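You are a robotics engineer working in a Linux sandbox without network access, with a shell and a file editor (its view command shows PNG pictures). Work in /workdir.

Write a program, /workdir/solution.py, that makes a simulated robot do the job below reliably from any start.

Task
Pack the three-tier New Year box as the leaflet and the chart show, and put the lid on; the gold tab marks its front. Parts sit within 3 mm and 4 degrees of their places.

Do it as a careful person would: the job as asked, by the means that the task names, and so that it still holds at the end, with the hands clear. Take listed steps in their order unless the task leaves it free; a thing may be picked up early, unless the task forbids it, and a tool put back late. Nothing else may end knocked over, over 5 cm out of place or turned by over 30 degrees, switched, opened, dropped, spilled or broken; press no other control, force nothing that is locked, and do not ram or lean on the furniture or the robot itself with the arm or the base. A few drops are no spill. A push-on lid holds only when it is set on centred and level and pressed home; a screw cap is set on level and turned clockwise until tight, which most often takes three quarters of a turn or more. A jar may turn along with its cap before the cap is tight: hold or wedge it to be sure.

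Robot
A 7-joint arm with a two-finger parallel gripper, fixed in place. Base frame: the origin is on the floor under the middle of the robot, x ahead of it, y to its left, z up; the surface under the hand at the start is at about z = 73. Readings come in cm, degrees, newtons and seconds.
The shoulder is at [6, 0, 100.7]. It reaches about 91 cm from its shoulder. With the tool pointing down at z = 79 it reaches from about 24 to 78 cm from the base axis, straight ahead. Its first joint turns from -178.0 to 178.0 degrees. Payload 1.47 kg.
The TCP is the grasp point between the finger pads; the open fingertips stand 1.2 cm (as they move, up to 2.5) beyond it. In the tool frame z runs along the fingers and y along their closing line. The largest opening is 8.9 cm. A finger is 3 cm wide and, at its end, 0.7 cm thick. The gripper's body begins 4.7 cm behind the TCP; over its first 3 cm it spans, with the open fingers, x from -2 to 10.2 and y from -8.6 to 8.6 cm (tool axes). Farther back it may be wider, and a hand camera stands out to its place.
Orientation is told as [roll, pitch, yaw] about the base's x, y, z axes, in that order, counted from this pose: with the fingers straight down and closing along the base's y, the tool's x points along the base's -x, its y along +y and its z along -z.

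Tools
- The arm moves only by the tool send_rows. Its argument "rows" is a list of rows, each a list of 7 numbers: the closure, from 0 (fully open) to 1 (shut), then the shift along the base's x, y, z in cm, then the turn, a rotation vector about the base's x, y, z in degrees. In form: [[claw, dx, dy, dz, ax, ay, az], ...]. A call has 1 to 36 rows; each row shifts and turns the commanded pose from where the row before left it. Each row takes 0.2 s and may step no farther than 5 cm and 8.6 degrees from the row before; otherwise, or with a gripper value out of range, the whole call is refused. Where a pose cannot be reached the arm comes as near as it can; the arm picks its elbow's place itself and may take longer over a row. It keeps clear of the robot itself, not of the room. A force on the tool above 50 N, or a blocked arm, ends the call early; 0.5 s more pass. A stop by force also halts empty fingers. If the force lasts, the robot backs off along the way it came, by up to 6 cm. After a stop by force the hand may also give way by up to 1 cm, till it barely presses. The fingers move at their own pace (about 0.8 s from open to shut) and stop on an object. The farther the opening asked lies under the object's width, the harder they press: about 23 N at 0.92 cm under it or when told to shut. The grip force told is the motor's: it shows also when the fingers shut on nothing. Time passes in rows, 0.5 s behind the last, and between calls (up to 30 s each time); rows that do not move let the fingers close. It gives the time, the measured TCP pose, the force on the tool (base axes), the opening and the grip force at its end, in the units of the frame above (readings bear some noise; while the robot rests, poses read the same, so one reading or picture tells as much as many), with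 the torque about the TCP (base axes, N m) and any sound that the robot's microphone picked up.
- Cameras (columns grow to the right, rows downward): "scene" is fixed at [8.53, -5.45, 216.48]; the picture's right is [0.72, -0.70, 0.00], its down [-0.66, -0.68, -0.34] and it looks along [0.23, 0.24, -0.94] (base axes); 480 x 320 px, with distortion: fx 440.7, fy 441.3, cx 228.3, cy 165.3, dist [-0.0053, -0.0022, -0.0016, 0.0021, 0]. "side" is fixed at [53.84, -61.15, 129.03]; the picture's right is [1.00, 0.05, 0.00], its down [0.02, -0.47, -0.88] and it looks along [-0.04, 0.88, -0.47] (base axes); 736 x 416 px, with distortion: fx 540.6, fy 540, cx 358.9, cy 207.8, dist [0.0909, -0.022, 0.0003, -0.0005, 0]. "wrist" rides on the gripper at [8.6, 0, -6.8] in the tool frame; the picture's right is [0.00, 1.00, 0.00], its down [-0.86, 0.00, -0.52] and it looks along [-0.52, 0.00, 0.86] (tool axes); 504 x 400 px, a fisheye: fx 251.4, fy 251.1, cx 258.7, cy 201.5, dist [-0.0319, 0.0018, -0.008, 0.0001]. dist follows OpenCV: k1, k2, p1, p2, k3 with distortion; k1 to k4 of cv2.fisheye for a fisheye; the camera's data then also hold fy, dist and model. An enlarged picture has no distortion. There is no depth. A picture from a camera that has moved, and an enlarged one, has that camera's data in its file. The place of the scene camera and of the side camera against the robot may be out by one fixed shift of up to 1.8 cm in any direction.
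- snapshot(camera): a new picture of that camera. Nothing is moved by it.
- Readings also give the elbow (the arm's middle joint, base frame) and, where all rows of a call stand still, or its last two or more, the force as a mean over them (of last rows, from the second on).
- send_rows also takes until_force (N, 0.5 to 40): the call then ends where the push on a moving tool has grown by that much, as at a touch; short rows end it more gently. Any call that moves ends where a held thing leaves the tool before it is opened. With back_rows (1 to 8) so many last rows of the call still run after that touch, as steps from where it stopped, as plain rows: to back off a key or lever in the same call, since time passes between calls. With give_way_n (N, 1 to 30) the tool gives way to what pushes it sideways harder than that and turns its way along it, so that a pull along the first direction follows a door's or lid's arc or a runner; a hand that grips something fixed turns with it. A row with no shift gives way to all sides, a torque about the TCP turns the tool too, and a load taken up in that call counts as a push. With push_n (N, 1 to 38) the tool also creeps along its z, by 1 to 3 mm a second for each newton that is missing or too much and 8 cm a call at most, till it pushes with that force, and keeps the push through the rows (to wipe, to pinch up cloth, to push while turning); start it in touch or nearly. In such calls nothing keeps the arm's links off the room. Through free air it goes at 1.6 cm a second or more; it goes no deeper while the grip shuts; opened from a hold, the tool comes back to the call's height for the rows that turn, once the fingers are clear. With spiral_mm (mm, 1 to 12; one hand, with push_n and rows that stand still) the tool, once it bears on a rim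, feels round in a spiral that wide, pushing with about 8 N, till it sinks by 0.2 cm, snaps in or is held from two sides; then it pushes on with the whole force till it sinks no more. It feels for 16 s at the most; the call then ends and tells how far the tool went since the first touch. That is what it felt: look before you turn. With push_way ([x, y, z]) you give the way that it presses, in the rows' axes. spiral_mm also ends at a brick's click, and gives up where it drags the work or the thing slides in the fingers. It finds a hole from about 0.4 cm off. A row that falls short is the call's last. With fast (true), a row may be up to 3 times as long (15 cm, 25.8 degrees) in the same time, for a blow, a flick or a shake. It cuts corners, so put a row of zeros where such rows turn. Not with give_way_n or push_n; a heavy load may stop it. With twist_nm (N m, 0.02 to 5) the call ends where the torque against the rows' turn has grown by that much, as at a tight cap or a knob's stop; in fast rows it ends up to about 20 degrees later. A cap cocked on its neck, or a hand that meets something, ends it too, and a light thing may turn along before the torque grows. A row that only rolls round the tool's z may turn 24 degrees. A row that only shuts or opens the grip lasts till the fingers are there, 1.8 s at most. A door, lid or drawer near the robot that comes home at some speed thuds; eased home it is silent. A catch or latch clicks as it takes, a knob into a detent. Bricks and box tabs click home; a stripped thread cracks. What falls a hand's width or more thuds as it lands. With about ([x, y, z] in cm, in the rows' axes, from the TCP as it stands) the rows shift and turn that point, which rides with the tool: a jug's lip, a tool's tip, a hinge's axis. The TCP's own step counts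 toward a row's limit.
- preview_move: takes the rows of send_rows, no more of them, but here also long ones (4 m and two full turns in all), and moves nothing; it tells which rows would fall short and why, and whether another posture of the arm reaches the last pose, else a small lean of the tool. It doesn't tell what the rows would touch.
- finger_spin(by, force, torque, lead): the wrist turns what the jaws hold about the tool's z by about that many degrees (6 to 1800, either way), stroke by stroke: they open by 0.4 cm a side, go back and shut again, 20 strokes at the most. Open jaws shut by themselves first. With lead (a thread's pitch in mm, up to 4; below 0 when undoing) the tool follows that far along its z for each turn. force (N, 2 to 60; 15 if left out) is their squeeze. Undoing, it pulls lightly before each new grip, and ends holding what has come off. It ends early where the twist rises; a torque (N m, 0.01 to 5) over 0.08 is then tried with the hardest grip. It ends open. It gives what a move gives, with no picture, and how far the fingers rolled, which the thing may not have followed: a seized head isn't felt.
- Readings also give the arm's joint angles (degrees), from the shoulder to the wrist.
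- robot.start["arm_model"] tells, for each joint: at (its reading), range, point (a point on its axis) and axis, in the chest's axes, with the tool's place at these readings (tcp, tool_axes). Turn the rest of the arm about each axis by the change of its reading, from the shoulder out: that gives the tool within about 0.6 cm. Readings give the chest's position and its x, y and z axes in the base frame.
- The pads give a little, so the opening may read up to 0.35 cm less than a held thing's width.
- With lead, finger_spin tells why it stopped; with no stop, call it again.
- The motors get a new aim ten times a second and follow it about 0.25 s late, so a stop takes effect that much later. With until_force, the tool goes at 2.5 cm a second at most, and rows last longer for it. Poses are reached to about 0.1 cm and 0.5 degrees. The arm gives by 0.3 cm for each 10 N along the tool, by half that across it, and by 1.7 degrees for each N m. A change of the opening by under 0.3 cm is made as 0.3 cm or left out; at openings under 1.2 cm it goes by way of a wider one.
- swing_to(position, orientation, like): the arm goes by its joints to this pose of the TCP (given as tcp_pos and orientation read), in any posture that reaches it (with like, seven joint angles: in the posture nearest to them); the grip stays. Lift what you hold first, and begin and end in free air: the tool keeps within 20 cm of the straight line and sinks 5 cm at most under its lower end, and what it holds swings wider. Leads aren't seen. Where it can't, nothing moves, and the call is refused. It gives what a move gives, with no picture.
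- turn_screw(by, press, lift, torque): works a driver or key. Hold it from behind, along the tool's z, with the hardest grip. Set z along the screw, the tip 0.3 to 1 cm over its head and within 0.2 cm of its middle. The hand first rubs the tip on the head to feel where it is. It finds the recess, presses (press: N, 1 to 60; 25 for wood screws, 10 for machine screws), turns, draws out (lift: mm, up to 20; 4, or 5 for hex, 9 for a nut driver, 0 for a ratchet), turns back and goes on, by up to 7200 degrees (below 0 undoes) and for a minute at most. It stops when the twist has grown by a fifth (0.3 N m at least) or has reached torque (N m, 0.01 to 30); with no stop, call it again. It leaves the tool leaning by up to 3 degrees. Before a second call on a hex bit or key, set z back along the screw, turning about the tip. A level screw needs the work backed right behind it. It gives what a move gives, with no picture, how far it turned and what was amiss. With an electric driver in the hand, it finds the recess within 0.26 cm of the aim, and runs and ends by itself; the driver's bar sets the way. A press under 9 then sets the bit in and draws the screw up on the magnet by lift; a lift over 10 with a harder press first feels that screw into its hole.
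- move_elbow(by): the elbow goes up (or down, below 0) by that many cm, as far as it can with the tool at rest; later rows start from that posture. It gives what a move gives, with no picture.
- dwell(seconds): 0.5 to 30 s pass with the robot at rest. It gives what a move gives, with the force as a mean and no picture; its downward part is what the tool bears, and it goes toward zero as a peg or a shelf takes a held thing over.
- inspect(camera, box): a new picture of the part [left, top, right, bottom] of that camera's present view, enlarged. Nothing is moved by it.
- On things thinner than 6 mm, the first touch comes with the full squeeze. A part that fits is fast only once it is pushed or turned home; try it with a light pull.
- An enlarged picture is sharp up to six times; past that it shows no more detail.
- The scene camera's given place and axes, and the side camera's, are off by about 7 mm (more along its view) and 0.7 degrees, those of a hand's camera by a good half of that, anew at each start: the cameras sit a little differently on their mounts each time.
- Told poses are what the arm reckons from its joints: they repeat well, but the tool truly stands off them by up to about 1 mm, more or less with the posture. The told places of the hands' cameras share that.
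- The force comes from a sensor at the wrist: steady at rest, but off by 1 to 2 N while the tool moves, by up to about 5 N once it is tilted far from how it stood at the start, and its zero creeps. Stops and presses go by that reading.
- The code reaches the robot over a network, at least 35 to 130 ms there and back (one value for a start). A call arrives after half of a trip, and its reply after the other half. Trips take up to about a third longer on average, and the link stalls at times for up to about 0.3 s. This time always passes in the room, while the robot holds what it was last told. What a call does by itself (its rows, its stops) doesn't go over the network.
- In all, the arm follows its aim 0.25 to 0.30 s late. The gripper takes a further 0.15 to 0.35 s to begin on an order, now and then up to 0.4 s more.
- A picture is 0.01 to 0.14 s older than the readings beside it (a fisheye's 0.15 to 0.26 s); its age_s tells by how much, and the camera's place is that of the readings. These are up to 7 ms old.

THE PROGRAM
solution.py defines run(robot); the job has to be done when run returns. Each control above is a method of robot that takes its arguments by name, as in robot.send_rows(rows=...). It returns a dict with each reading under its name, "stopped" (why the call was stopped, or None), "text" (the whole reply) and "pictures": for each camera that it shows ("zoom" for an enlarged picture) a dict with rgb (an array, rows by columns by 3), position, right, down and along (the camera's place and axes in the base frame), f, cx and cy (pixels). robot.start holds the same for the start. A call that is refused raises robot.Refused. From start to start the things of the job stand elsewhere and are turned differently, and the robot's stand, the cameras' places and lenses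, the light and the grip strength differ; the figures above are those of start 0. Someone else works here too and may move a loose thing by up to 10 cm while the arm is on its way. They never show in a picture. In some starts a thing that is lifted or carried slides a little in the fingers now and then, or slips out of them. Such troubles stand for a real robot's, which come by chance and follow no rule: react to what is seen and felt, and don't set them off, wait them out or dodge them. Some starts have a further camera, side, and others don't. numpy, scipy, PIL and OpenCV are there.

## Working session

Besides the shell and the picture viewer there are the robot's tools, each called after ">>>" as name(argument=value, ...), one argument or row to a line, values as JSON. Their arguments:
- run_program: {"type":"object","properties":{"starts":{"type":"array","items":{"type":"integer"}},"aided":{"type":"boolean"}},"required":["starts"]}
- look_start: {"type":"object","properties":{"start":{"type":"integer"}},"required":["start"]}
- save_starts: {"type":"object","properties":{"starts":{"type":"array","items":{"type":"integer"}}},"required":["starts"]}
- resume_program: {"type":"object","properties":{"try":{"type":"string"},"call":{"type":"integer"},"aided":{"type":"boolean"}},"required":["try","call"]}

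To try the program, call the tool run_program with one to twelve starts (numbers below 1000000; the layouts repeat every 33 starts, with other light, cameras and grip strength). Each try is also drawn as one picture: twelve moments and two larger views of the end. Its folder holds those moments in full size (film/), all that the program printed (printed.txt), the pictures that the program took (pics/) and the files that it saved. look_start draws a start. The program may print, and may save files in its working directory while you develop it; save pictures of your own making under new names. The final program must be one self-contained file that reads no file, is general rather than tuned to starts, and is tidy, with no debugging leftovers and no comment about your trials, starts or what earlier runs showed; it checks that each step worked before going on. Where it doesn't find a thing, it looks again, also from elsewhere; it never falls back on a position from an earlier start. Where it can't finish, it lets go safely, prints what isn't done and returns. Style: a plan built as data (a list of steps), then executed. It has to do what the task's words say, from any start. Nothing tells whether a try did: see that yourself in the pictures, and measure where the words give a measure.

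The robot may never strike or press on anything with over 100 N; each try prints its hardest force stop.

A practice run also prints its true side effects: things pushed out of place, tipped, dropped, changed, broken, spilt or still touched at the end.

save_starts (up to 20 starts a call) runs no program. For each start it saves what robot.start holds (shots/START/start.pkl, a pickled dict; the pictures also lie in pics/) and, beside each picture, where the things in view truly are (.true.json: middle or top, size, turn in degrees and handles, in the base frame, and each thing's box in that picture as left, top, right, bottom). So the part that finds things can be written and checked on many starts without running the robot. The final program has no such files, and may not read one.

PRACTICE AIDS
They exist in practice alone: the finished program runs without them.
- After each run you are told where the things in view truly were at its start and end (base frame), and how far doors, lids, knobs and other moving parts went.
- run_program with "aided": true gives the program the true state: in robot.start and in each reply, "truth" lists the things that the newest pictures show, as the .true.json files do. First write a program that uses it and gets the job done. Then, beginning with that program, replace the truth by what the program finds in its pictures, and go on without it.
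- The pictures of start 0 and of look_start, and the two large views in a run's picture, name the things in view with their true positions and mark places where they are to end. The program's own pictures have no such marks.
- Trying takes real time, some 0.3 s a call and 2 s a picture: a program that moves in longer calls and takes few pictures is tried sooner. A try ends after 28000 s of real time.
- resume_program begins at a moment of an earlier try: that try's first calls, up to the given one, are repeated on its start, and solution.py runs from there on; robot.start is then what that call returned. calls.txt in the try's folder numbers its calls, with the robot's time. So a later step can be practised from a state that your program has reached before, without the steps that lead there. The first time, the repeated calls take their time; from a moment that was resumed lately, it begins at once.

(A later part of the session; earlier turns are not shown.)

```bash
cd /workdir && cat src/35_edges.py src/40_parts.py
```

```text
# ---------------------------------------------------------------- fitting edges

RED, PALE, GOLD = (1.0, -1.0, 0.0), (0.3, 0.5, 0.2), (0.5, 0.5, -1.0)


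@dataclass
class Edge:
    """Points of an edge; the colour mix `rising` grows along `across`, or any colour changes there if it is None."""
    points: np.ndarray
    along: np.ndarray
    across: np.ndarray
    rising: tuple = None


def straight(start, end, across, rising, spacing=0.35):
    count = max(3, round(np.linalg.norm(np.subtract(end, start)) / spacing))
    along = np.subtract(end, start) / np.linalg.norm(np.subtract(end, start))
    return Edge(np.linspace(start, end, count), np.tile(along, (count, 1)), np.tile(across, (count, 1)), rising)


def circle(radius, height, rising, angles=np.arange(0, 360, 6)):
    out = np.array([toward(angle) for angle in angles])
    return Edge(out * radius + UP * height, np.cross(UP, out), -out, rising)


def square(half, height, rising, inward=True):
    sides = [(toward(angle), toward(angle + 90)) for angle in (0, 90, 180, 270)]
    return [straight(out * half + UP * height - side * (half - 0.4), out * half + UP * height + side * (half - 0.4),
                     -out if inward else out, rising) for out, side in sides]


def silhouette(eye, middles, radii, bearings, rising):
    """For each ball, the point of its outline that lies toward a bearing."""
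    rays = (eye - middles) / np.linalg.norm(eye - middles, axis=1, keepdims=True)
    along = np.cross(rays, [toward(angle) for angle in bearings])
    along /= np.linalg.norm(along, axis=1, keepdims=True)
    out = np.cross(along, rays)
    return Edge(middles + out * radii[:, None], along, -out, rising)


@dataclass
class Marks:
    """Where one view shows the edge points of a part."""
    view: View
    points: np.ndarray
    pixels: np.ndarray
    normals: np.ndarray
    spread: np.ndarray
    looked_for: int

    def misses(self, pose):
        return ((self.view.project(carry(pose, self.points)) - self.pixels) * self.normals).sum(1) / self.spread


def trace(view, pose, edge, reach, slack):
    """Looks across an edge, up to reach each way, for the step in the picture."""
    points = carry(pose, edge.points)
    pixels = view.project(points)
    along, across = (view.project(points + 0.02 * way @ pose[:3, :3].T) - pixels for way in (edge.along, edge.across))
    along /= np.maximum(np.linalg.norm(along, axis=1, keepdims=True), 1e-9)
    normals = along[:, ::-1] * [1, -1]
    normals *= np.where((normals * across).sum(1) < 0, -1, 1)[:, None]
    scale = view.focus[0] / np.linalg.norm(points - view.eye, axis=1)
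    span = np.maximum(reach * scale, 2.0)
    steps = np.arange(-math.ceil(span.max()) - 4, math.ceil(span.max()) + 4.1, 0.5)
    lines = pixels[:, None] + normals[:, None] * steps[:, None]
    sideways = along[:, None] * np.clip(0.06 * scale, 0.7, 3.0)[:, None, None]
    colours = np.mean([view.read(lines + sideways * k, view.rgb) for k in (-1, -0.5, 0, 0.5, 1)], axis=0)
    change = 2 * ndimage.gaussian_filter1d(colours, 1.8, axis=1, order=1, mode="nearest")
    change = np.linalg.norm(change, axis=-1) / 1.7 if edge.rising is None else change @ edge.rising
    peaks = (change > np.roll(change, 1, 1)) & (change >= np.roll(change, -1, 1)) & (np.abs(steps) <= span[:, None])
    best = np.where(peaks, change * np.exp(-0.5 * (steps / span[:, None]) ** 2), 0).argmax(1).clip(1, len(steps) - 2)
    rows = np.arange(len(points))
    before, peak, after = (change[rows, best + k] for k in (-1, 0, 1))
    offset = steps[best] + 0.25 * (after - before) / np.maximum(2 * peak - before - after, 1e-6)
    found = pixels + normals * offset[:, None]
    clear = view.clear.astype(np.float32)
    shown = view.read(pixels[None], clear)[0] > 0.99
    good = shown & peaks[rows, best] & (peak > 1.5) & (view.read(found[None], clear)[0] > 0.99)
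    spread = np.hypot(0.3 + 2.0 / np.maximum(peak, 1.5), slack * scale)
    return edge.points[good], found[good], normals[good], spread[good], int(shown.sum())


def marks(view, part, pose, reach):
    eye = carry(np.linalg.inv(pose), view.eye)
    *columns, looked_for = zip(*(trace(view, pose, edge, reach, part.slack) for edge in part.edges(eye)))
    return Marks(view, *(np.concatenate(column) for column in columns), sum(looked_for))


def softened(misses, scale):
    """Residuals whose squares sum to a loss that lets outliers go."""
    return np.sign(misses) * scale * np.sqrt(np.log1p((misses / scale) ** 2))


def fit(part, views, guess, freedom, reaches=(0.6, 0.3, 0.15, 0.08)):
    """The pose near a guess at which the part's edges lie on the pictures, and the share of them that do.

    freedom tells how far the guess may be out, in shift and turn along its own axes."""
    freedom = np.asarray(freedom, float)
    free, step = freedom > 0, np.zeros(6)

    def posed(values):
        step[free] = values * freedom[free]
        return nudged(guess, step)

    values = np.zeros(free.sum())
    for reach in reaches:
        found = [marks(view, part, posed(values), reach) for view in views]
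        values = least_squares(
            lambda v: np.concatenate([softened(m.misses(posed(v)), 1.0 + 8 * reach) for m in found] + [3 * v]),
            values, max_nfev=12).x
    pose = posed(values)
    return pose, sum((np.abs(m.misses(pose)) < 2).sum() for m in found) / max(30, sum(m.looked_for for m in found))


def calibrate(camera, part, views):
    """Finds the camera's true seat, and with it the place of a level part whose height is known."""
    guess, values = part.pose, np.zeros(9)
    slack = np.array([2.0, 2.0, 5.0, 0.4, 0.4, 0.4, 0.6, 0.6, 0.6])

    def misses(trial, found, scale):
        x, y, yaw, *error = trial * slack
        camera.error, part.pose = np.array(error), nudged(guess, [x, y, 0, 0, 0, yaw])
        return np.concatenate([softened(m.misses(part.pose), scale) for m in found] + [3 * trial])

    for reach in (0.9, 0.5, 0.25, 0.12, 0.08):
        found = [marks(view, part, part.pose, reach) for view in views]
        values = least_squares(misses, values, args=(found, 1.0 + 8 * reach), max_nfev=15).x
        misses(values, found, 1.0)
    return sum((np.abs(m.misses(part.pose)) < 2).sum() for m in found) / max(30, sum(m.looked_for for m in found))
# ---------------------------------------------------------------- the parts

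PAD = 1.6


@dataclass
class Grip:
    """A hand pose in a part's axes, with the opening to come in with."""
    hand: np.ndarray
    opening: float
    cost: float = 0.0


def pinch(point, width, deep, pitch=0.0, heading=0.0):
    """The hand pose whose pads, shut to width, reach deep under a point; pitch swings the fingertips toward heading."""
    rise = PAD * (math.cos(math.radians(pitch)) + abs(math.sin(math.radians(pitch)))) - deep
    pad = frame(np.add(point, UP * rise), turn(UP * heading) @ turn(lean_toward(0, pitch)))
    return pad @ hand_at(UP * (fingertip(width) - PAD), 0)


class Part:
    """A thing of the job. Its origin is the middle of its top rim, edge or face."""
    blocks = ()                         # its body, as opposite corners
    period = 360                        # the turn after which it looks the same
    level = TABLE                       # the height at which a survey looks for it
    yaws = (0,)                         # the turns in which a survey looks for it
    freedom = (0.4, 0.4, 0.3, 1, 1, 3)  # how far a first guess of its pose may be out
    slack = 0.012                       # how far its edges may lie off their model
    sure = 0.6                          # the support from which a measurement counts
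    grips = ()                          # grips for packing it
    rough_grips = ()                    # grips that only do for bringing it to a better place
    step_back = 0.0                     # how far behind the grip it is best looked at from
    aslant = 10.0                       # the tilt from which it does not stand level
    width = parting = 0.0               # the opening that holds it, and the one that lets it go in the box
    play = None                         # how it may shift and turn in the fingers, if that can be seen
    aside = 0.0                         # how far off it is held so as not to hide the box
    slant = frame()                     # its pose when let go, from its place in the box
    seat = 0.0                          # its height over the rim of the tier that takes it
    leeway = 0.35                       # how high over that it may be felt to stop
    pace = 0.2                          # how far it is lowered in a row
    press = 0.0                         # the push that sends it home
    tolerance = (0.3, 0.3, 0.25)        # how far off its place it may be seen

    def __init__(self, name, pose=None):
        self.name, self.pose = name, pose

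    @property
    def position(self):
        return self.pose[:3, 3]

    def hull(self, margin=0.0, pose=None):
        points = np.concatenate([corners(*block) for block in self.blocks])
        return carry(self.pose if pose is None else pose, corners(points.min(0) - margin, points.max(0) + margin))

    def distance_to(self, points):
        """How far points lie from its footprint."""
        half = np.abs(self.hull(pose=frame())).max(0)[:2]
        return np.linalg.norm(np.maximum(np.abs(carry(np.linalg.inv(self.pose), points)[..., :2]) - half, 0), axis=-1)

    def matched(self, views, plane, reach, yaws):
        """The score and pose of its stencil's best match on a plane, within reach of the plane's middle."""
        sheet = Sheet(plane, reach + 11, 0.12)
        layers = self.layers(sheet.laid_out(views), sheet.cell)
        return sheet.best_places(layers, self.stencil, yaws, sheet.distance_from(plane[:3, 3]) <= reach)[0]

    def measure(self, views, reach=3.0):
        """Its pose within reach of where it was, and how well the views bear that out (0 to 1)."""
        return fit(self, views, self.matched(views, self.pose, reach, range(-12, 13, 3))[1], self.freedom)

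    def refine(self, view):
        """Like measure, where its pose is nearly known."""
        return fit(self, [view], self.pose, self.freedom)


class Tier(Part):
    blocks = [((-7.8, 7.3, -5.8), (7.8, 7.8, 0)), ((-7.8, -7.8, -5.8), (7.8, -7.3, 0)),
              ((7.3, -7.8, -5.8), (7.8, 7.8, 0)), ((-7.8, -7.8, -5.8), (-7.3, 7.8, 0))]
    period, level, yaws = 90, TABLE + 5.8, range(0, 90, 4)
    grips = [Grip(pinch((0, y, 0), 0.5, 1.55), 2.4) for y in (7.55, -7.55)]
    width, parting, play = 0.5, 1.6, (0.2, 0.2, 0.4, 2, 1.5, 1)
    aside, seat, press = 3.3, 5.2, 6.0

    @staticmethod
    def layers(logs, cell):
        return [np.clip((redness(logs) - 0.35) / 0.4, 0, 1)]

    @staticmethod
    def stencil(x, y):
        out = np.maximum(abs(x), abs(y))
        return [mean_over((out > 5.5) & (out < 7.2)) - mean_over((out > 7.5) & (out < 8.7))]

    def edges(self, eye):
        return square(7.31, 0, RED)


class BottomTier(Tier):
    """The footed tier; y points from the gold tab to the back."""
    blocks = Tier.blocks + [((-8.8, -9.6, -7.0), (8.8, 8.8, -5.9))]
    level = TABLE + 7.0

    def face_front(self, views):
        """Turns its axes to the gold tab. Tells by how much that side outshines the others."""
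        x, y = np.meshgrid(np.linspace(-6, 6, 61), np.linspace(-8.9, -8.35, 5))
        sides, shine = [turned(self.pose, yaw) for yaw in (0, 90, 180, 270)], []
        for side in sides:
            view = min(views, key=lambda view: carry(np.linalg.inv(side), view.eye)[1])
            gold = yellowness(view.logs(carry(side, np.stack([x, y, 0 * x - 6.1], -1))))
            shine.append(np.median(gold[abs(x) < 2.6]) - np.median(gold[abs(x) > 3.6]))
        self.pose = sides[int(np.argmax(shine))]
        return max(shine) - sorted(shine)[-2]


class Lid(Part):
    blocks = [((-7.8, -7.8, -1.15), (7.8, 7.8, 0)), ((-1.1, -1.1, 0), (1.1, 1.1, 2.05))]
    period, level, yaws = 90, TABLE + 1.15, range(0, 90, 5)
    grips = [Grip(pinch((0, 0, 2.05), 2.25, 1.55, pitch), 4.5, abs(pitch) / 15) for pitch in (0, 12, 20, 28, 36, -12, -20)]
    width, parting, play = 2.25, 4.0, (0.3, 0.2, 0.4, 1.5, 2, 2)
    aside, seat, press = 3.3, 0.55, 12.0

    @staticmethod
    def layers(logs, cell):
        return [np.minimum(yellowness(logs), 1.0) + 0.3 * logs[..., 1]]

    @staticmethod
    def stencil(x, y):
        out, radius = np.maximum(abs(x), abs(y)), np.hypot(x, y)
        return [0.6 * mean_over((radius > 1.5) & (radius < 2.8)) - 0.5 * mean_over((radius > 3.4) & (radius < 5))
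                + 0.4 * mean_over((out > 8.1) & (out < 9)) - 0.5 * mean_over((out > 6) & (out < 7.5))]

    def edges(self, eye):
        outline = square(7.8, 0, None, inward=False)
        for edge in outline:
            if edge.across[0] @ eye > 7.8:
                edge.points[:, 2] = -0.55
        return outline + [circle(3.0, 0.03, GOLD)]


class Divider(Part):
    """A long divider with its notch up; x runs along it."""
    half = 7.2
    blocks = [((-half, -0.2, -3.6), (half, 0.2, 0))]
    period, freedom = 180, (0.2, 0.3, 0.15, 0, 0, 2)
    grips = [Grip(pinch((-1.5, 0, 0), 0.4, 1.5), 1.5)]
    width, parting, play = 0.4, 1.4, (0.08, 0.1, 0.4, 0, 0.5, 0.5)
    seat, leeway, pace, press, tolerance = -1.3, 0.9, 0.12, 6.0, (0.8, 0.25, 0.8)

    def tipped(self, x, up, pitch):
        """Its pose, from its place, when shifted and tipped about its lower corner at the +x end."""
        corner = np.array([self.half, 0, -3.6])
        return frame(corner + (x, 0, up), turn((0, pitch, 0))) @ frame(-corner)

    def edges(self, eye):
        """The sides of its top, and those ends whose face does not show."""
        half = self.half
        sides = [straight((0.4 - half, y, 0), (half - 0.4, y, 0), (0, -5 * y, 0), PALE, half / 18) for y in (0.2, -0.2)]
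        return sides + [straight((end * half, -0.08, 0), (end * half, 0.08, 0), (-end, 0, 0), PALE, 0.02)
                        for end in (1, -1) if end * eye[0] < half + 0.3]


class CrossDivider(Divider):
    """A long divider with its notch down. It is held where the fingers clear the one that it crosses."""
    grips = [Grip(pinch((-2.2, 0, 0), 0.4, 1.5), 1.5)]


class ShortDivider(Divider):
    """The short divider; its notch is underneath, at x = -3.2."""
    half = 4.0
    blocks = [((-half, -0.2, -3.6), (half, 0.2, 0))]
    period, step_back = 360, 4.5
    grips = [Grip(pinch((-0.9, 0, 0), 0.4, 1.5), 1.5), Grip(pinch((1.0, 0, 0), 0.4, 1.5, heading=180), 1.5)]


class Rack(Part):
    """The rack with its dividers; y points from the short one to the hindmost."""
    blocks = [((-7.3, -9.0, -4.4), (7.3, 9.0, -2.4))]
    level, yaws, freedom = TABLE + 4.4, range(0, 360, 3), (0.4, 0.4, 0, 0, 0, 3)
    slots = [("first lower divider", Divider, 7.5), ("second lower divider", Divider, 4.5), ("third lower divider", Divider, 1.5),
             ("first crossing divider", CrossDivider, -1.5), ("second crossing divider", CrossDivider, -4.5),
             ("short divider", ShortDivider, -7.5)]

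    @staticmethod
    def layers(logs, cell):
        return [logs[..., 1]]

    @staticmethod
    def stencil(x, y):
        span, off = (abs(x) < np.where(y < -6, 3.8, 7)) & (abs(y) < 9), abs(y % 3 - 1.5)
        return [mean_over(span & (off < 0.25)) - mean_over(span & (off > 0.6))]

    def measure(self, views, reach=1.2):
        yaws = [half_turn + yaw for half_turn in (0, 180) for yaw in (-3, -1.5, 0, 1.5, 3)]
        return fit(self, views, self.matched(views, self.pose, reach, yaws)[1], self.freedom, (0.4, 0.2, 0.1))

    def dividers(self):
        return [kind(name, self.pose @ frame((0, y, 0), yaw=180)) for name, kind, y in self.slots]

    def edges(self, eye):
        return [Edge(edge.points + (0, y, 0), edge.along, edge.across, edge.rising)
                for name, kind, y in self.slots for edge in kind(name).edges(eye)]


class Cup(Part):
    blocks = [((-2.2, -1.2, -2.65), (2.2, 1.2, 1.0)), ((-1.2, -2.2, -2.65), (1.2, 2.2, 1.0))]
    period, level, freedom, sure, step_back = 15, TABLE + 3.1, (0.5, 0.5, 0.6, 15, 15, 0), 0.5, 4.5
    grips = [Grip(pinch((0, 0, 0), 4.55, 1.6), opening, cost) for opening, cost in ((7.0, 0.0), (5.8, 1.0))]
    rough_grips = [Grip(pinch((0, 0, 0), 4.55, 1.6, pitch), 7.0, abs(pitch) / 15) for pitch in (0, 12, 24, 34, 42, 50, -12, -24)]
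    width, parting, seat, leeway, tolerance = 4.55, 5.0, -2.25, 1.5, (0.3, 0.3, 0.5)
    # Tones of the food and of the rim against the wood round them, and the weight of each tone.
    foods = {"taro": (-0.19, 0.02, -0.02, -0.80, -0.34, -0.75), "carrot": (-0.55, 0.59, 0.37, -0.40, -0.58, 0.17),
             "lotus root": (0.18, -0.11, -0.19, -0.90, 0.15, -0.07), "kelp roll": (-1.06, -0.16, 0.06, -0.06, -0.01, 0.59),
             "black bean": (-1.44, 0.00, -0.22, 0.22, -0.12, -0.25), "chestnut": (-0.04, 0.07, 1.06, -0.80, 0.16, -0.79),
             "green bean": (-0.20, -0.51, 0.58, -0.09, 0.18, -0.38), "salmon roe": (-1.07, 0.84, 0.27, -0.17, -0.87, -0.31),
             "fish cake": (-0.43, 0.44, -0.52, -0.36, -0.17, -0.36), "egg roll": (-0.63, 0.36, 0.48, -0.41, 0.42, 0.52)}
    weights = np.float32([0.5, 1.0, 1.0, 0.25, 0.7, 0.6])

    @classmethod
    def layers(cls, logs, cell):
        radius = Sheet(frame(), 5.0, cell).distance_from(UP)
        around = mean_over((radius > 3.2) & (radius < 5))
        seen = np.dstack([filtered(tones(logs), mean_over(ring) - around) for ring in (radius < 1.4, abs(radius - 2.08) < 0.23)])
        blurred = np.float32(list(cls.foods.values())) * np.float32([0.8] * 3 + [0.45] * 3)
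        return slopes(logs, cell, 0.2) + [np.min([np.linalg.norm((seen - food) * cls.weights, axis=-1) for food in blurred], axis=0)]

    @staticmethod
    def stencil(x, y):
        radius, angle = np.hypot(x, y), 2 * np.arctan2(y, x)
        ring = mean_over((radius > 1.6) & (radius < 2.7))
        return [0.2 * mean_over(radius < 1.5) - 0.4 * mean_over((radius > 3.2) & (radius < 5)),
                ring * np.cos(angle), ring * np.sin(angle), -0.7 * (radius == 0)]

    @staticmethod
    def rim_stencil(x, y):
        radius, angle = np.hypot(x, y), 2 * np.arctan2(y, x)
        ring = mean_over(np.exp(-((radius - 2.3) / 0.06) ** 2) + 0.7 * np.exp(-((radius - 2.1) / 0.06) ** 2))
        return [ring * np.cos(angle), ring * np.sin(angle)]

    def edges(self, eye):
        return [circle(2.3, 0, None), circle(2.1, 0, None)]

    def matched(self, views, plane, reach, yaws=(0,)):
        sheet = Sheet(plane, reach + 2.5, 0.06)
        layers = np.mean([slopes(sheet.laid_out([view]), sheet.cell, 0.05)[1:] for view in views], axis=0)
        return sheet.best_places(layers, self.rim_stencil, yaws, sheet.distance_from(plane[:3, 3]) <= reach)[0]

    def on_planes(self, views, planes, reach):
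        """The best match on some planes, with a level one favoured."""
        score, guess = max((self.matched(views, plane, reach) for plane in planes), key=lambda match: match[0] + 0.03 * (tilt_of(match[1]) < 1))
        tilt = 15 if tilt_of(guess) > 1 and len(views) > 1 else 0
        pose, support = fit(self, views, guess, (0.5, 0.5, 0.6 if len(views) > 1 else 0.2, tilt, tilt, 0), (0.09, 0.07, 0.05))
        return pose, min(score, support + 0.2)

    def measure(self, views, reach=2.2):
        """A cup stands on the table, on the board or aslant on the board's edge."""
        leans = [(2.65, (0, 0, 0)), (3.65, (0, 0, 0))]
        leans += [(3.25, toward(360 * k / count) * tilt) for tilt, count in ((14, 8), (24, 12)) for k in range(count)]
        return self.on_planes(views, [frame((*self.position[:2], TABLE + height), turn(lean)) for height, lean in leans], reach)

    def refine(self, view):
        return self.on_planes([view], [self.pose], 1.4)

    def unlikeness(self, view):
        """How far its colours lie from those of each food; a printed dot is like none."""
        def ring(inner, outer, height):
            points = [[toward(angle) * radius + UP * height for angle in range(0, 360, 6)] for radius in np.linspace(inner, outer, 7)]
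            return view.logs(carry(self.pose, points)).reshape(-1, 3)

        food, rim, wood = ring(0.5, 1.4, 0.8), ring(2.13, 2.27, 0), tones(ring(3.6, 4.4, -2))
        wood = np.median(wood[wood[:, 0] >= np.median(wood[:, 0])], axis=0)
        seen = np.r_[np.median(tones(food), axis=0) - wood, np.median(tones(rim), axis=0) - wood]
        plain = food.std(0).mean() < 0.09
        return {name: 9.0 if plain else float(np.linalg.norm((seen - known) * self.weights)) for name, known in self.foods.items()}


class Tray(Part):
    """The prawn tray. There is no room for fingers beside it in the box, so it is held by one end and
    stood on the other."""
    blocks = [((-5.8, -2.3, -2.0), (5.8, 2.3, 0)), ((-5.2, -1.6, 0), (5.2, 1.6, 1.7))]
    period, level, yaws = 180, TABLE + 3.2, range(0, 180, 6)
    freedom, slack, aslant = (0.5, 0.5, 0.6, 10, 6, 4), 0.035, 5.0
    grips = [Grip(pinch((-4.3, 0, 0), 4.6, 1.55, 20), 6.8)]
    rough_grips = [Grip(pinch((0, 0, 0), 4.6, 1.1, pitch), 7.0, abs(pitch) / 15) for pitch in (0, 15, 30, 45, -15)]
    width, parting, play = 4.6, 5.0, (0.3, 0.1, 0.4, 0, 4, 0.5)
    slide = 0.5  # how far it runs on as its high end comes down
    slant = frame((5.7 - slide, 0, -2.0), turn((0, 20, 0))) @ frame((-5.7, 0, 2.0))
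    seat, leeway, tolerance = -2.9, 1.0, (0.3, 0.3, 0.5)
    # Middle and radius of the segments of one prawn, from head to tail; the other lies the other way round.
    segments = np.array([(-4.4 + 8.8 * k, 0.69 + 0.53 * math.sin(math.pi * k), 0.84 - 0.44 * k, 0.79 - 0.41 * k)
                         for k in np.linspace(0, 1, 8)])

    @staticmethod
    def layers(logs, cell):
        return [np.clip(redness(logs), 0.1, 0.7), slopes(logs, cell, 0.2)[0]]

    @classmethod
    def stencil(cls, x, y):
        out = np.maximum(abs(x) - 5.7, abs(y) - 2.2)
        prawns = np.any([np.hypot((side * x - a) / 0.85, (side * y - b) / radius) < 1
                         for a, b, _, radius in cls.segments for side in (1, -1)], axis=0)
        return [mean_over(prawns) - mean_over(~prawns & (out < 0.8)), 0.5 * (mean_over(out < -0.5) - mean_over((out > 1.5) & (out < 4)))]

    def edges(self, eye):
        balls = [(*segment, angle - 1.8 * segment[0]) for segment in self.segments for angle in (90, -90)]
        balls += [(-4.49, 0.66, 0.84, 0.74, angle) for angle in range(120, 241, 20)]
        balls += [(4.95, 0.54, 0.4, 0.25, angle) for angle in (-30, 0, 30)]
        balls = np.r_[balls, np.multiply(balls, (-1, -1, 1, 1, 1)) + (0, 0, 0, 0, 180)]
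        sides = [straight((-5.2, y, -0.1), (5.2, y, -0.1), (0, -y / 2.25, 0), None, 0.7) for y in (2.25, -2.25) if eye[1] / y < 1]
        return [silhouette(eye, balls[:, :3], balls[:, 3], balls[:, 4], RED)] + sides

    def measure(self, views, reach=3.0):
        """It lies on the table, on the board or aslant on the board's edge."""
        planes = [frame((*self.position[:2], TABLE + height), yaw=yaw_of(self.pose)) for height in (2.6, 3.1, 3.6)]
        prawns = max((self.matched(views, plane, reach, range(-15, 16, 3)) for plane in planes), key=lambda match: match[0])[1]
        guesses = [nudged(prawns, [0, 0, 0, roll, 0, 0]) @ frame(-0.6 * UP) for roll in (0, 14, -14)]
        guesses = [fit(self, views, guess, (0.5, 0.5, 0.5, 4, 6, 4), (0.5, 0.3))[0] for guess in guesses]
        return max((fit(self, views, guess, self.freedom, (0.25, 0.15, 0.1)) for guess in guesses), key=lambda found: found[1])

    def refine(self, view):
        return fit(self, [view], self.pose, (0.4, 0.4, 0.2, 0, 0, 2), (0.4, 0.25, 0.15, 0.1))
```

```bash
cd /workdir && cat src/50_room.py src/60_hand.py src/70_finder.py
```

```text
# ---------------------------------------------------------------- room for the hand

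HAND_BLOCKS = [((-3.8, -5.5, -16.0), (3.8, 5.5, -6.5)),
               ((7.0, -1.8, -10.5), (11.5, 1.8, -5.6)),
               ((3.0, -1.0, -14.0), (8.0, 1.0, -8.5)),
               ((-6.5, -3.0, -14.0), (0.0, 3.0, -9.0)),
               ((-5.0, -5.0, -30.0), (5.0, 5.0, -16.0))]
STRETCH = 64.9
PAPER_LEAN = 29.0


def hand_blocks(gap):
    return finger_blocks(gap) + HAND_BLOCKS


def hand_corners(hand, gap):
    return carry(hand, np.concatenate([corners(*block) for block in hand_blocks(gap)]))


def stretch(hand):
    """How far the wrist is from the shoulder at a hand pose."""
    along, outward = hand[:3, 2], toward(azimuth(hand[:3, 3]))
    outward = outward - along * (outward @ along)
    return np.linalg.norm(hand[:3, 3] - 24.7 * along - 7.6 * outward / np.linalg.norm(outward) - SHOULDER)


def reachable(hand):
    """Whether the arm gets to a hand pose that points downward, with some stretch and wrist roll to spare."""
    _, radius, _, roll = polar(hand)[:4]
    return hand[2, 2] < -0.45 and 13.0 < stretch(hand) < STRETCH - 0.8 and radius > 20.0 and abs(roll) + tilt_of(hand) / 2 < 166


def within_reach(hand, spare=0.3):
    """The pose, drawn in toward the shoulder if it is too far out."""
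    while stretch(hand) > STRETCH - spare and apart(hand[:3, 3], SHOULDER) > 30:
        hand = shifted(hand, -toward(azimuth(hand[:3, 3])) * 0.25)
    return hand


def overlook(angle, radius):
    """A hand pose high over the table whose camera looks down near a place given from the shoulder."""
    return from_polar(np.r_[angle, np.clip(radius - 3, 34, 60), 108, 0, lean_toward(0, 26)])


def over(position):
    return overlook(azimuth(position), apart(position, SHOULDER))


class Scene:
    """The parts as they were last seen, and the room that they leave."""

    def __init__(self):
        self.parts = {}
        self.packed = []
        self.papers = []
        self.spread = []
        self.blocked = []

    @property
    def top_tier(self):
        return [part for part in self.packed if isinstance(part, Tier)][-1]

    def others(self, part):
        return [other for other in self.parts.values() if other is not part and other.pose is not None]

    def height(self, without=None):
        return max([BottomTier.level] + [part.hull()[:, 2].max() for part in self.others(without)])

    def move_box(self, pose):
        """Takes a new pose of the top tier; all that is packed goes along."""
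        change = pose @ np.linalg.inv(self.top_tier.pose)
        for part in self.packed:
            part.pose = change @ part.pose

    def place_papers(self, back):
        """The leaflet and the chart lean back behind the hindmost parts, roughly across a direction."""
        for angle in (back - 8, back + 8):
            foot = max((part.hull() @ toward(angle)).max() for part in self.parts.values()) + 1.5
            normal = turn(lean_toward(angle, -PAPER_LEAN)) @ toward(angle)
            self.papers.append((normal, normal @ (toward(angle) * foot + UP * TABLE)))

    def in_papers(self, points):
        """How deep some points reach into the space where the papers may stand."""
        return max([0.0] + [(points @ normal).max() - offset for normal, offset in self.papers])

    def obstacles(self, without, box_height=None):
        """Points all over the other parts; with box_height, as they will be once the box has grown to that."""
        points = [carry(part.pose, skin(part.blocks)) for part in self.others(without)]
        if box_height:
            tier = self.top_tier
            points.append(carry(tier.pose, skin([((-7.8, -7.8, 0), (7.8, 7.8, box_height - tier.position[2]))])))
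        return np.concatenate(points)

    def cost(self, hand, opening, obstacles):
        """How awkward a hand pose is; infinite where it can't be had."""
        body = hand_corners(hand, opening)
        if not reachable(hand) or body[:, 2].min() < TABLE + 0.15:
            return math.inf
        local, room = carry(np.linalg.inv(hand), obstacles), 1.2
        local = local[(np.abs(local[:, 1]) < 10) & (local[:, 2] < 4) & (np.abs(local[:, 0] - 2.5) < 10.5)]
        for low, high in hand_blocks(opening):
            beyond = np.abs(local - np.add(low, high) / 2) - np.abs(np.subtract(high, low)) / 2
            room = np.linalg.norm(np.maximum(beyond, 0), axis=1).min(initial=room)
        failures = sum(apart(hand[:3, 3], old[:3, 3]) < 2 and abs(hand[:3, 1] @ old[:3, 1]) > 0.85 for old in self.blocked)
        return math.inf if room < 0.2 else 2 * (1.2 - room) + self.in_papers(body) + (polar(hand)[3] / 100) ** 2 + 3 * failures

    def lookout(self, part, hand, opening, up):
        """A pose over a grip to look at the part from; farther back, where there is room for that."""
        above, obstacles = within_reach(shifted(hand, UP * up)), self.obstacles(part)
        poses = [within_reach(backed(above, part.step_back * share), 0.9) for share in (0.5, 1.0)]
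        return poses[1] if part.step_back and all(self.cost(pose, opening, obstacles) < math.inf for pose in poses) else above

    def ways_to_grip(self, part, grips, obstacles, pose=None):
        """Cost, grip and the part's pose as that grip takes it, for all that can be had, best first."""
        stances = [turned(part.pose if pose is None else pose, yaw) for yaw in range(0, 360, part.period)]
        ways = [(grip.cost + self.cost(stance @ grip.hand, grip.opening, obstacles), grip, stance)
                for grip in grips for stance in stances]
        return sorted((way for way in ways if way[0] < math.inf), key=lambda way: way[0])
# ---------------------------------------------------------------- moving about


class Hand:
    """Takes the hand, and what it holds, about the scene."""

    def __init__(self, robot, scene):
        self.robot, self.scene = robot, scene
        self.arm = Arm(robot)
        self.camera = Camera(robot, self.arm)
        self.held = self.in_hand = None

    @property
    def pose(self):
        return self.arm.pose

    def body(self, hand):
        """The corners of the hand and of what it holds, at a hand pose."""
        points = hand_corners(hand, self.arm.gap)
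        return np.r_[points, self.held.hull(pose=hand @ self.in_hand)] if self.held else points

    def follow(self, poses, **options):
        """Goes through the poses and keeps track of the held part. Tells whether it got through unstopped."""
        through = self.arm.follow(poses, **options)
        if self.held:
            self.held.pose = self.pose @ self.in_hand
            if abs(self.arm.gap - self.held.width) > 0.25:
                part, self.held = self.held, None
                raise Dropped(f"the {part.name} slipped out of the fingers")
        return through

    def go(self, poses):
        if not self.follow(poses):
            raise Trouble(f"the arm {self.arm.stopped}")
        if np.linalg.norm(self.pose[:3, 3] - poses[-1][:3, 3]) > 0.6:
            raise Trouble("the arm fell short of its goal")

    def slide(self, goal, pace=1.5):
        self.go(self.arm.line(goal, pace))

    def rise(self, by, pace=1.0):
        self.slide(within_reach(shifted(self.pose, UP * by)), pace)

    def lower(self, goal, pace, force):
        """Comes straight down on a goal until it is there or feels something. Tells how high over it it stopped."""
        start = raised(goal, self.pose[2, 3])
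        self.follow([start] + self.arm.line(goal, pace, start), until_force=force)
        return self.pose[2, 3] - goal[2, 3]

    def feel(self, goal, pace):
        """Goes gently to a goal. Tells whether it felt nothing on the way."""
        return self.follow(self.arm.line(goal, pace), until_force=2.5)

    def settle(self, goal, leeway, taps=8):
        """Lowers the held part to a goal, tapping round it if it stops short. Tells whether it got there."""
        for tap in range(taps):
            aim = shifted(goal, toward(137.5 * tap) * 0.045 * math.sqrt(tap) - UP * 0.5)
            if self.lower(aim, self.held.pace, 3.0) - 0.5 < leeway:
                return True
            self.rise(0.5, 0.5)
        return False

    def travel(self, goal):
        """Up, across and down to a hand pose."""
        if apart(goal[:3, 3], self.pose[:3, 3]) < 1.0 and angle_between(goal, self.pose) < 3:
            return self.slide(goal)
        hang = max(pose[2, 3] - self.body(pose)[:, 2].min() for pose in (self.pose, goal))
        height = self.scene.height(without=self.held) + hang + 2.5
        if not self.held and abs(self.arm.joints[2]) > 45:
            self.slide(within_reach(raised(self.pose, height)), 2.0)
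            self.square_up()
        start, end = (within_reach(raised(pose, height)) for pose in (self.pose, goal))
        across = [self.off_papers(within_reach(pose)) for pose in self.arm.arc(end, 3.0 if self.held else 4.0, start)]
        self.go(self.arm.line(start, 2.0) + across + self.arm.line(goal, 2.0, end))

    def off_papers(self, hand):
        depth = self.scene.in_papers(self.body(hand))
        return shifted(hand, -self.scene.papers[0][0] * (1, 1, 0) * depth) if depth else hand

    def square_up(self):
        try:
            self.arm.square_up()
        except self.robot.Refused:
            pass

    def look(self, pose, points=None):
        """A picture from a hand pose, enlarged round the points if there are any."""
        self.travel(pose)
        return self.camera.wide() if points is None else self.camera.close(points)

    def take(self, part, grip):
        """Picks a part up, after a last look from straight over the grip."""
        self.arm.set_opening(grip.opening)
        lookout = self.scene.lookout(part, part.pose @ grip.hand, grip.opening, 5)
        pose, support = part.refine(self.look(lookout, part.hull(1.2)))
        if support < part.sure:
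            raise NotThere(f"the {part.name} is not where it was")
        part.pose, goal = pose, pose @ grip.hand
        if apart(goal[:3, 3], self.pose[:3, 3]) > 0.5:
            self.slide(within_reach(raised(goal, self.pose[2, 3])))
        if self.lower(goal, 0.35, 4.0) > 0.5:
            self.scene.blocked.append(goal)
            raise Trouble(f"the fingers met something beside the {part.name}")
        self.arm.move_fingers(part.width - 0.7)
        if abs(self.arm.gap - part.width) > 0.25:
            raise Trouble(f"the fingers did not get hold of the {part.name}")
        self.held, self.in_hand = part, np.linalg.inv(self.pose) @ pose
        self.in_hand[1, 3] -= (self.in_hand @ grip.hand)[1, 3]
        self.rise(4.5, 0.75)

    def holding(self, pose):
        """The hand pose that puts the held part at a pose."""
        return pose @ np.linalg.inv(self.in_hand)

    def see_held(self, view):
        """Measures how the held part sits in the fingers."""
        part = self.held
        pose, support = fit(part, [view], part.pose, part.play)
        if support > 0.45:
            part.pose, self.in_hand = pose, np.linalg.inv(view.hand) @ pose

    def let_go(self, opening, height):
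        """Opens and draws the fingertips up to a height."""
        self.held = None
        self.arm.move_fingers(opening)
        self.rise(max(1.0, height - self.body(self.pose)[:, 2].min()))
# ---------------------------------------------------------------- finding the parts


class Finder:
    """Looks for the parts and enters them in the scene."""

    def __init__(self, hand):
        self.hand, self.scene = hand, hand.scene
        self.views, self.surveys = [], 0

    def survey(self):
        """Pictures of the whole table, from other places each time."""
        shift = (0, 9, -7)[self.surveys % 3]
        places = [(angle, 63) for angle in np.linspace(-45, 90, 7)] + [(angle, 41) for angle in np.linspace(90, -45, 6)]
        self.views = [self.hand.look(overlook(angle + shift, radius)) for angle, radius in places]
        self.surveys += 1
        return self.views

    def candidates(self, kind, views, count):
        """The likeliest poses of a kind of part, away from the parts that are known."""
        eyes = np.array([view.eye for view in views])
        middle = (eyes.min(0) + eyes.max(0)) / 2
        sheet = Sheet(frame((*middle[:2], kind.level)), np.ptp(eyes, axis=0).max() / 2 + 36, 0.25)
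        allowed = np.any([sheet.distance_from(eye) < 32 for eye in eyes], axis=0) & (sheet.distance_from(SHOULDER) > 18)
        breadth = np.abs(kind("").hull(pose=frame())[:, :2]).min()
        for part in self.scene.others(None):
            allowed &= part.distance_to(sheet.points) > 0.7 * breadth
        layers = kind.layers(sheet.laid_out(views), sheet.cell)
        return [pose for _, pose in sheet.best_places(layers, kind.stencil, kind.yaws, allowed, count, 1.7 * breadth)]

    def checked(self, kind, guesses):
        """Those of the guesses that a close look bears out, each as a part with the picture of it."""
        for guess in guesses:
            part = kind("", guess)
            view = self.hand.look(over(part.position), part.hull(1.5))
            part.pose, support = part.measure([view])
            if support >= kind.sure and all(other.distance_to(part.position) > 1 for other in self.scene.others(None)):
                yield part, view

    def find_box(self):
        """Finds the footed tier and its front, and calibrates the camera on it."""
        for _ in range(4):
            views, tiers = self.survey(), []
            for guess in self.candidates(Tier, views, 3):
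                nearest = sorted(views, key=lambda view: apart(view.eye, guess[:3, 3]))[:3]
                tiers.append(fit(Tier(""), nearest, shifted(guess, UP * 0.4), (1, 1, 1.5, 0, 0, 5), (1.0, 0.6, 0.3, 0.2)))
            pose, _ = max(tiers, key=lambda tier: (tier[1] > 0.4, tier[0][2, 3]))
            box = BottomTier("bottom tier", frame((*pose[:2, 3], BottomTier.level), yaw=yaw_of(pose)))
            views = [self.hand.look(pose, box.hull(1.5)) for pose in self.poses_round(box)]
            if calibrate(self.hand.camera, box, views) > 0.75 and box.face_front(views) > 0.3:
                self.scene.parts[box.name] = box
                self.scene.packed.append(box)
                return
            self.hand.camera.error = np.zeros(6)
        raise Trouble("the bottom tier with its gold tab was not found")

    @staticmethod
    def poses_round(box):
        """For each side of the box, a hand pose over its middle and one that shows that side's foot."""
        angle, poses = azimuth(box.position), []
        for roll in sorted(wrap(angle - yaw_of(box.pose) - side) for side in (0, 90, 180, 270)):
            heading = angle - np.clip(roll, -135, 135)
            outside = box.position + toward(angle - roll) * 13.5 - toward(heading) * 8.65
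            poses += [hand_at(box.position + UP * 7, heading), hand_at(outside + UP * 15, heading)]
        return [within_reach(pose) for pose in poses]

    def find(self, parts, near=None):
        """Finds some parts, first round a place if one is given, then all over the table."""
        for part in parts:
            part.pose = None
        for attempt in range(4):
            views = self.survey() if attempt else self.views if near is None else [self.hand.look(over(near))]
            for kind in (Tier, Lid, Rack, Tray, Cup):
                missing = [part for part in parts if type(part) is kind and part.pose is None]
                if missing and kind is Cup:
                    self.find_cups(missing, views)
                elif missing:
                    for part, (found, _) in zip(missing, self.checked(kind, self.candidates(kind, views, len(missing) + 2))):
                        part.pose = found.pose
            if all(part.pose is not None for part in parts):
                return
        raise Trouble("not found: " + ", ".join(part.name for part in parts if part.pose is None))

    def views_round(self, position):
        """Pictures of a place and of what is near it, from three sides."""
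        angle, radius = azimuth(position), apart(position, SHOULDER)
        points = corners((*(position[:2] - 10), TABLE), (*(position[:2] + 10), TABLE + 8))
        swing = math.degrees(12 / radius)
        return [self.hand.look(overlook(angle + side * swing, radius + out), points) for side, out in ((-1, 3), (0, -14), (1, 3))]

    def find_cups(self, missing, views):
        """Looks at likely places until the missing cups are among those seen. Others seen there have been moved."""
        loose = [part for part in self.scene.parts.values() if isinstance(part, Cup) and part not in self.scene.packed]
        poses, costs, pairs = [], [], []
        for cup, view in self.checked(Cup, self.candidates(Cup, views, len(missing) + 8)):
            if any(apart(cup.position, pose[:3, 3]) < 3 for pose in poses):
                continue
            unlike = cup.unlikeness(view)
            poses.append(cup.pose)
            costs.append([min(unlike[part.name], 1.0) for part in loose])
            pairs = [(loose[column], poses[row], costs[row][column]) for row, column in zip(*linear_sum_assignment(costs))]
            if all(any(part is found and cost < 0.55 for found, _, cost in pairs) for part in missing):
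                break
        for part, pose, cost in pairs:
            if cost < (0.75 if part in missing else 0.4):
                part.pose = pose

    def spare_places(self, part):
        """Level, empty places for a part, well within reach and among the other parts, so that they are on the table."""
        sheet = Sheet(frame((*SHOULDER[:2], TABLE + 0.5)), 72, 0.25)
        spread = np.concatenate([other.hull() for other in self.scene.others(None)] + self.scene.spread)
        inside = np.zeros(sheet.points.shape[:2], np.uint8)
        cv2.fillConvexPoly(inside, cv2.convexHull(np.int32((spread[:, :2] - sheet.points[0, 0, :2]) / sheet.cell)), 1)
        half = np.abs(part.hull(pose=frame())).max(0)[:2]
        radius = sheet.distance_from(SHOULDER)
        allowed = (cv2.distanceTransform(inside, cv2.DIST_L2, 3) * sheet.cell > half.max()) & (radius > 34) & (radius < 62)
        taken = np.any([other.distance_to(sheet.points) < 1.5 for other in self.scene.others(None)], axis=0)
        busy = np.maximum(slopes(sheet.laid_out(self.views), sheet.cell, 0.3)[0], taken)

        def footprint(x, y):
            return [-mean_over(np.hypot(np.maximum(abs(x) - half[0], 0), np.maximum(abs(y) - half[1], 0)) < 1.5)]

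        places = sheet.best_places([busy], footprint, part.yaws, allowed, 15, 3.0)
        return [(-score, shifted(pose, UP * (TABLE - pose[2, 3] - part.hull(pose=frame())[:, 2].min()))) for score, pose in places]
```

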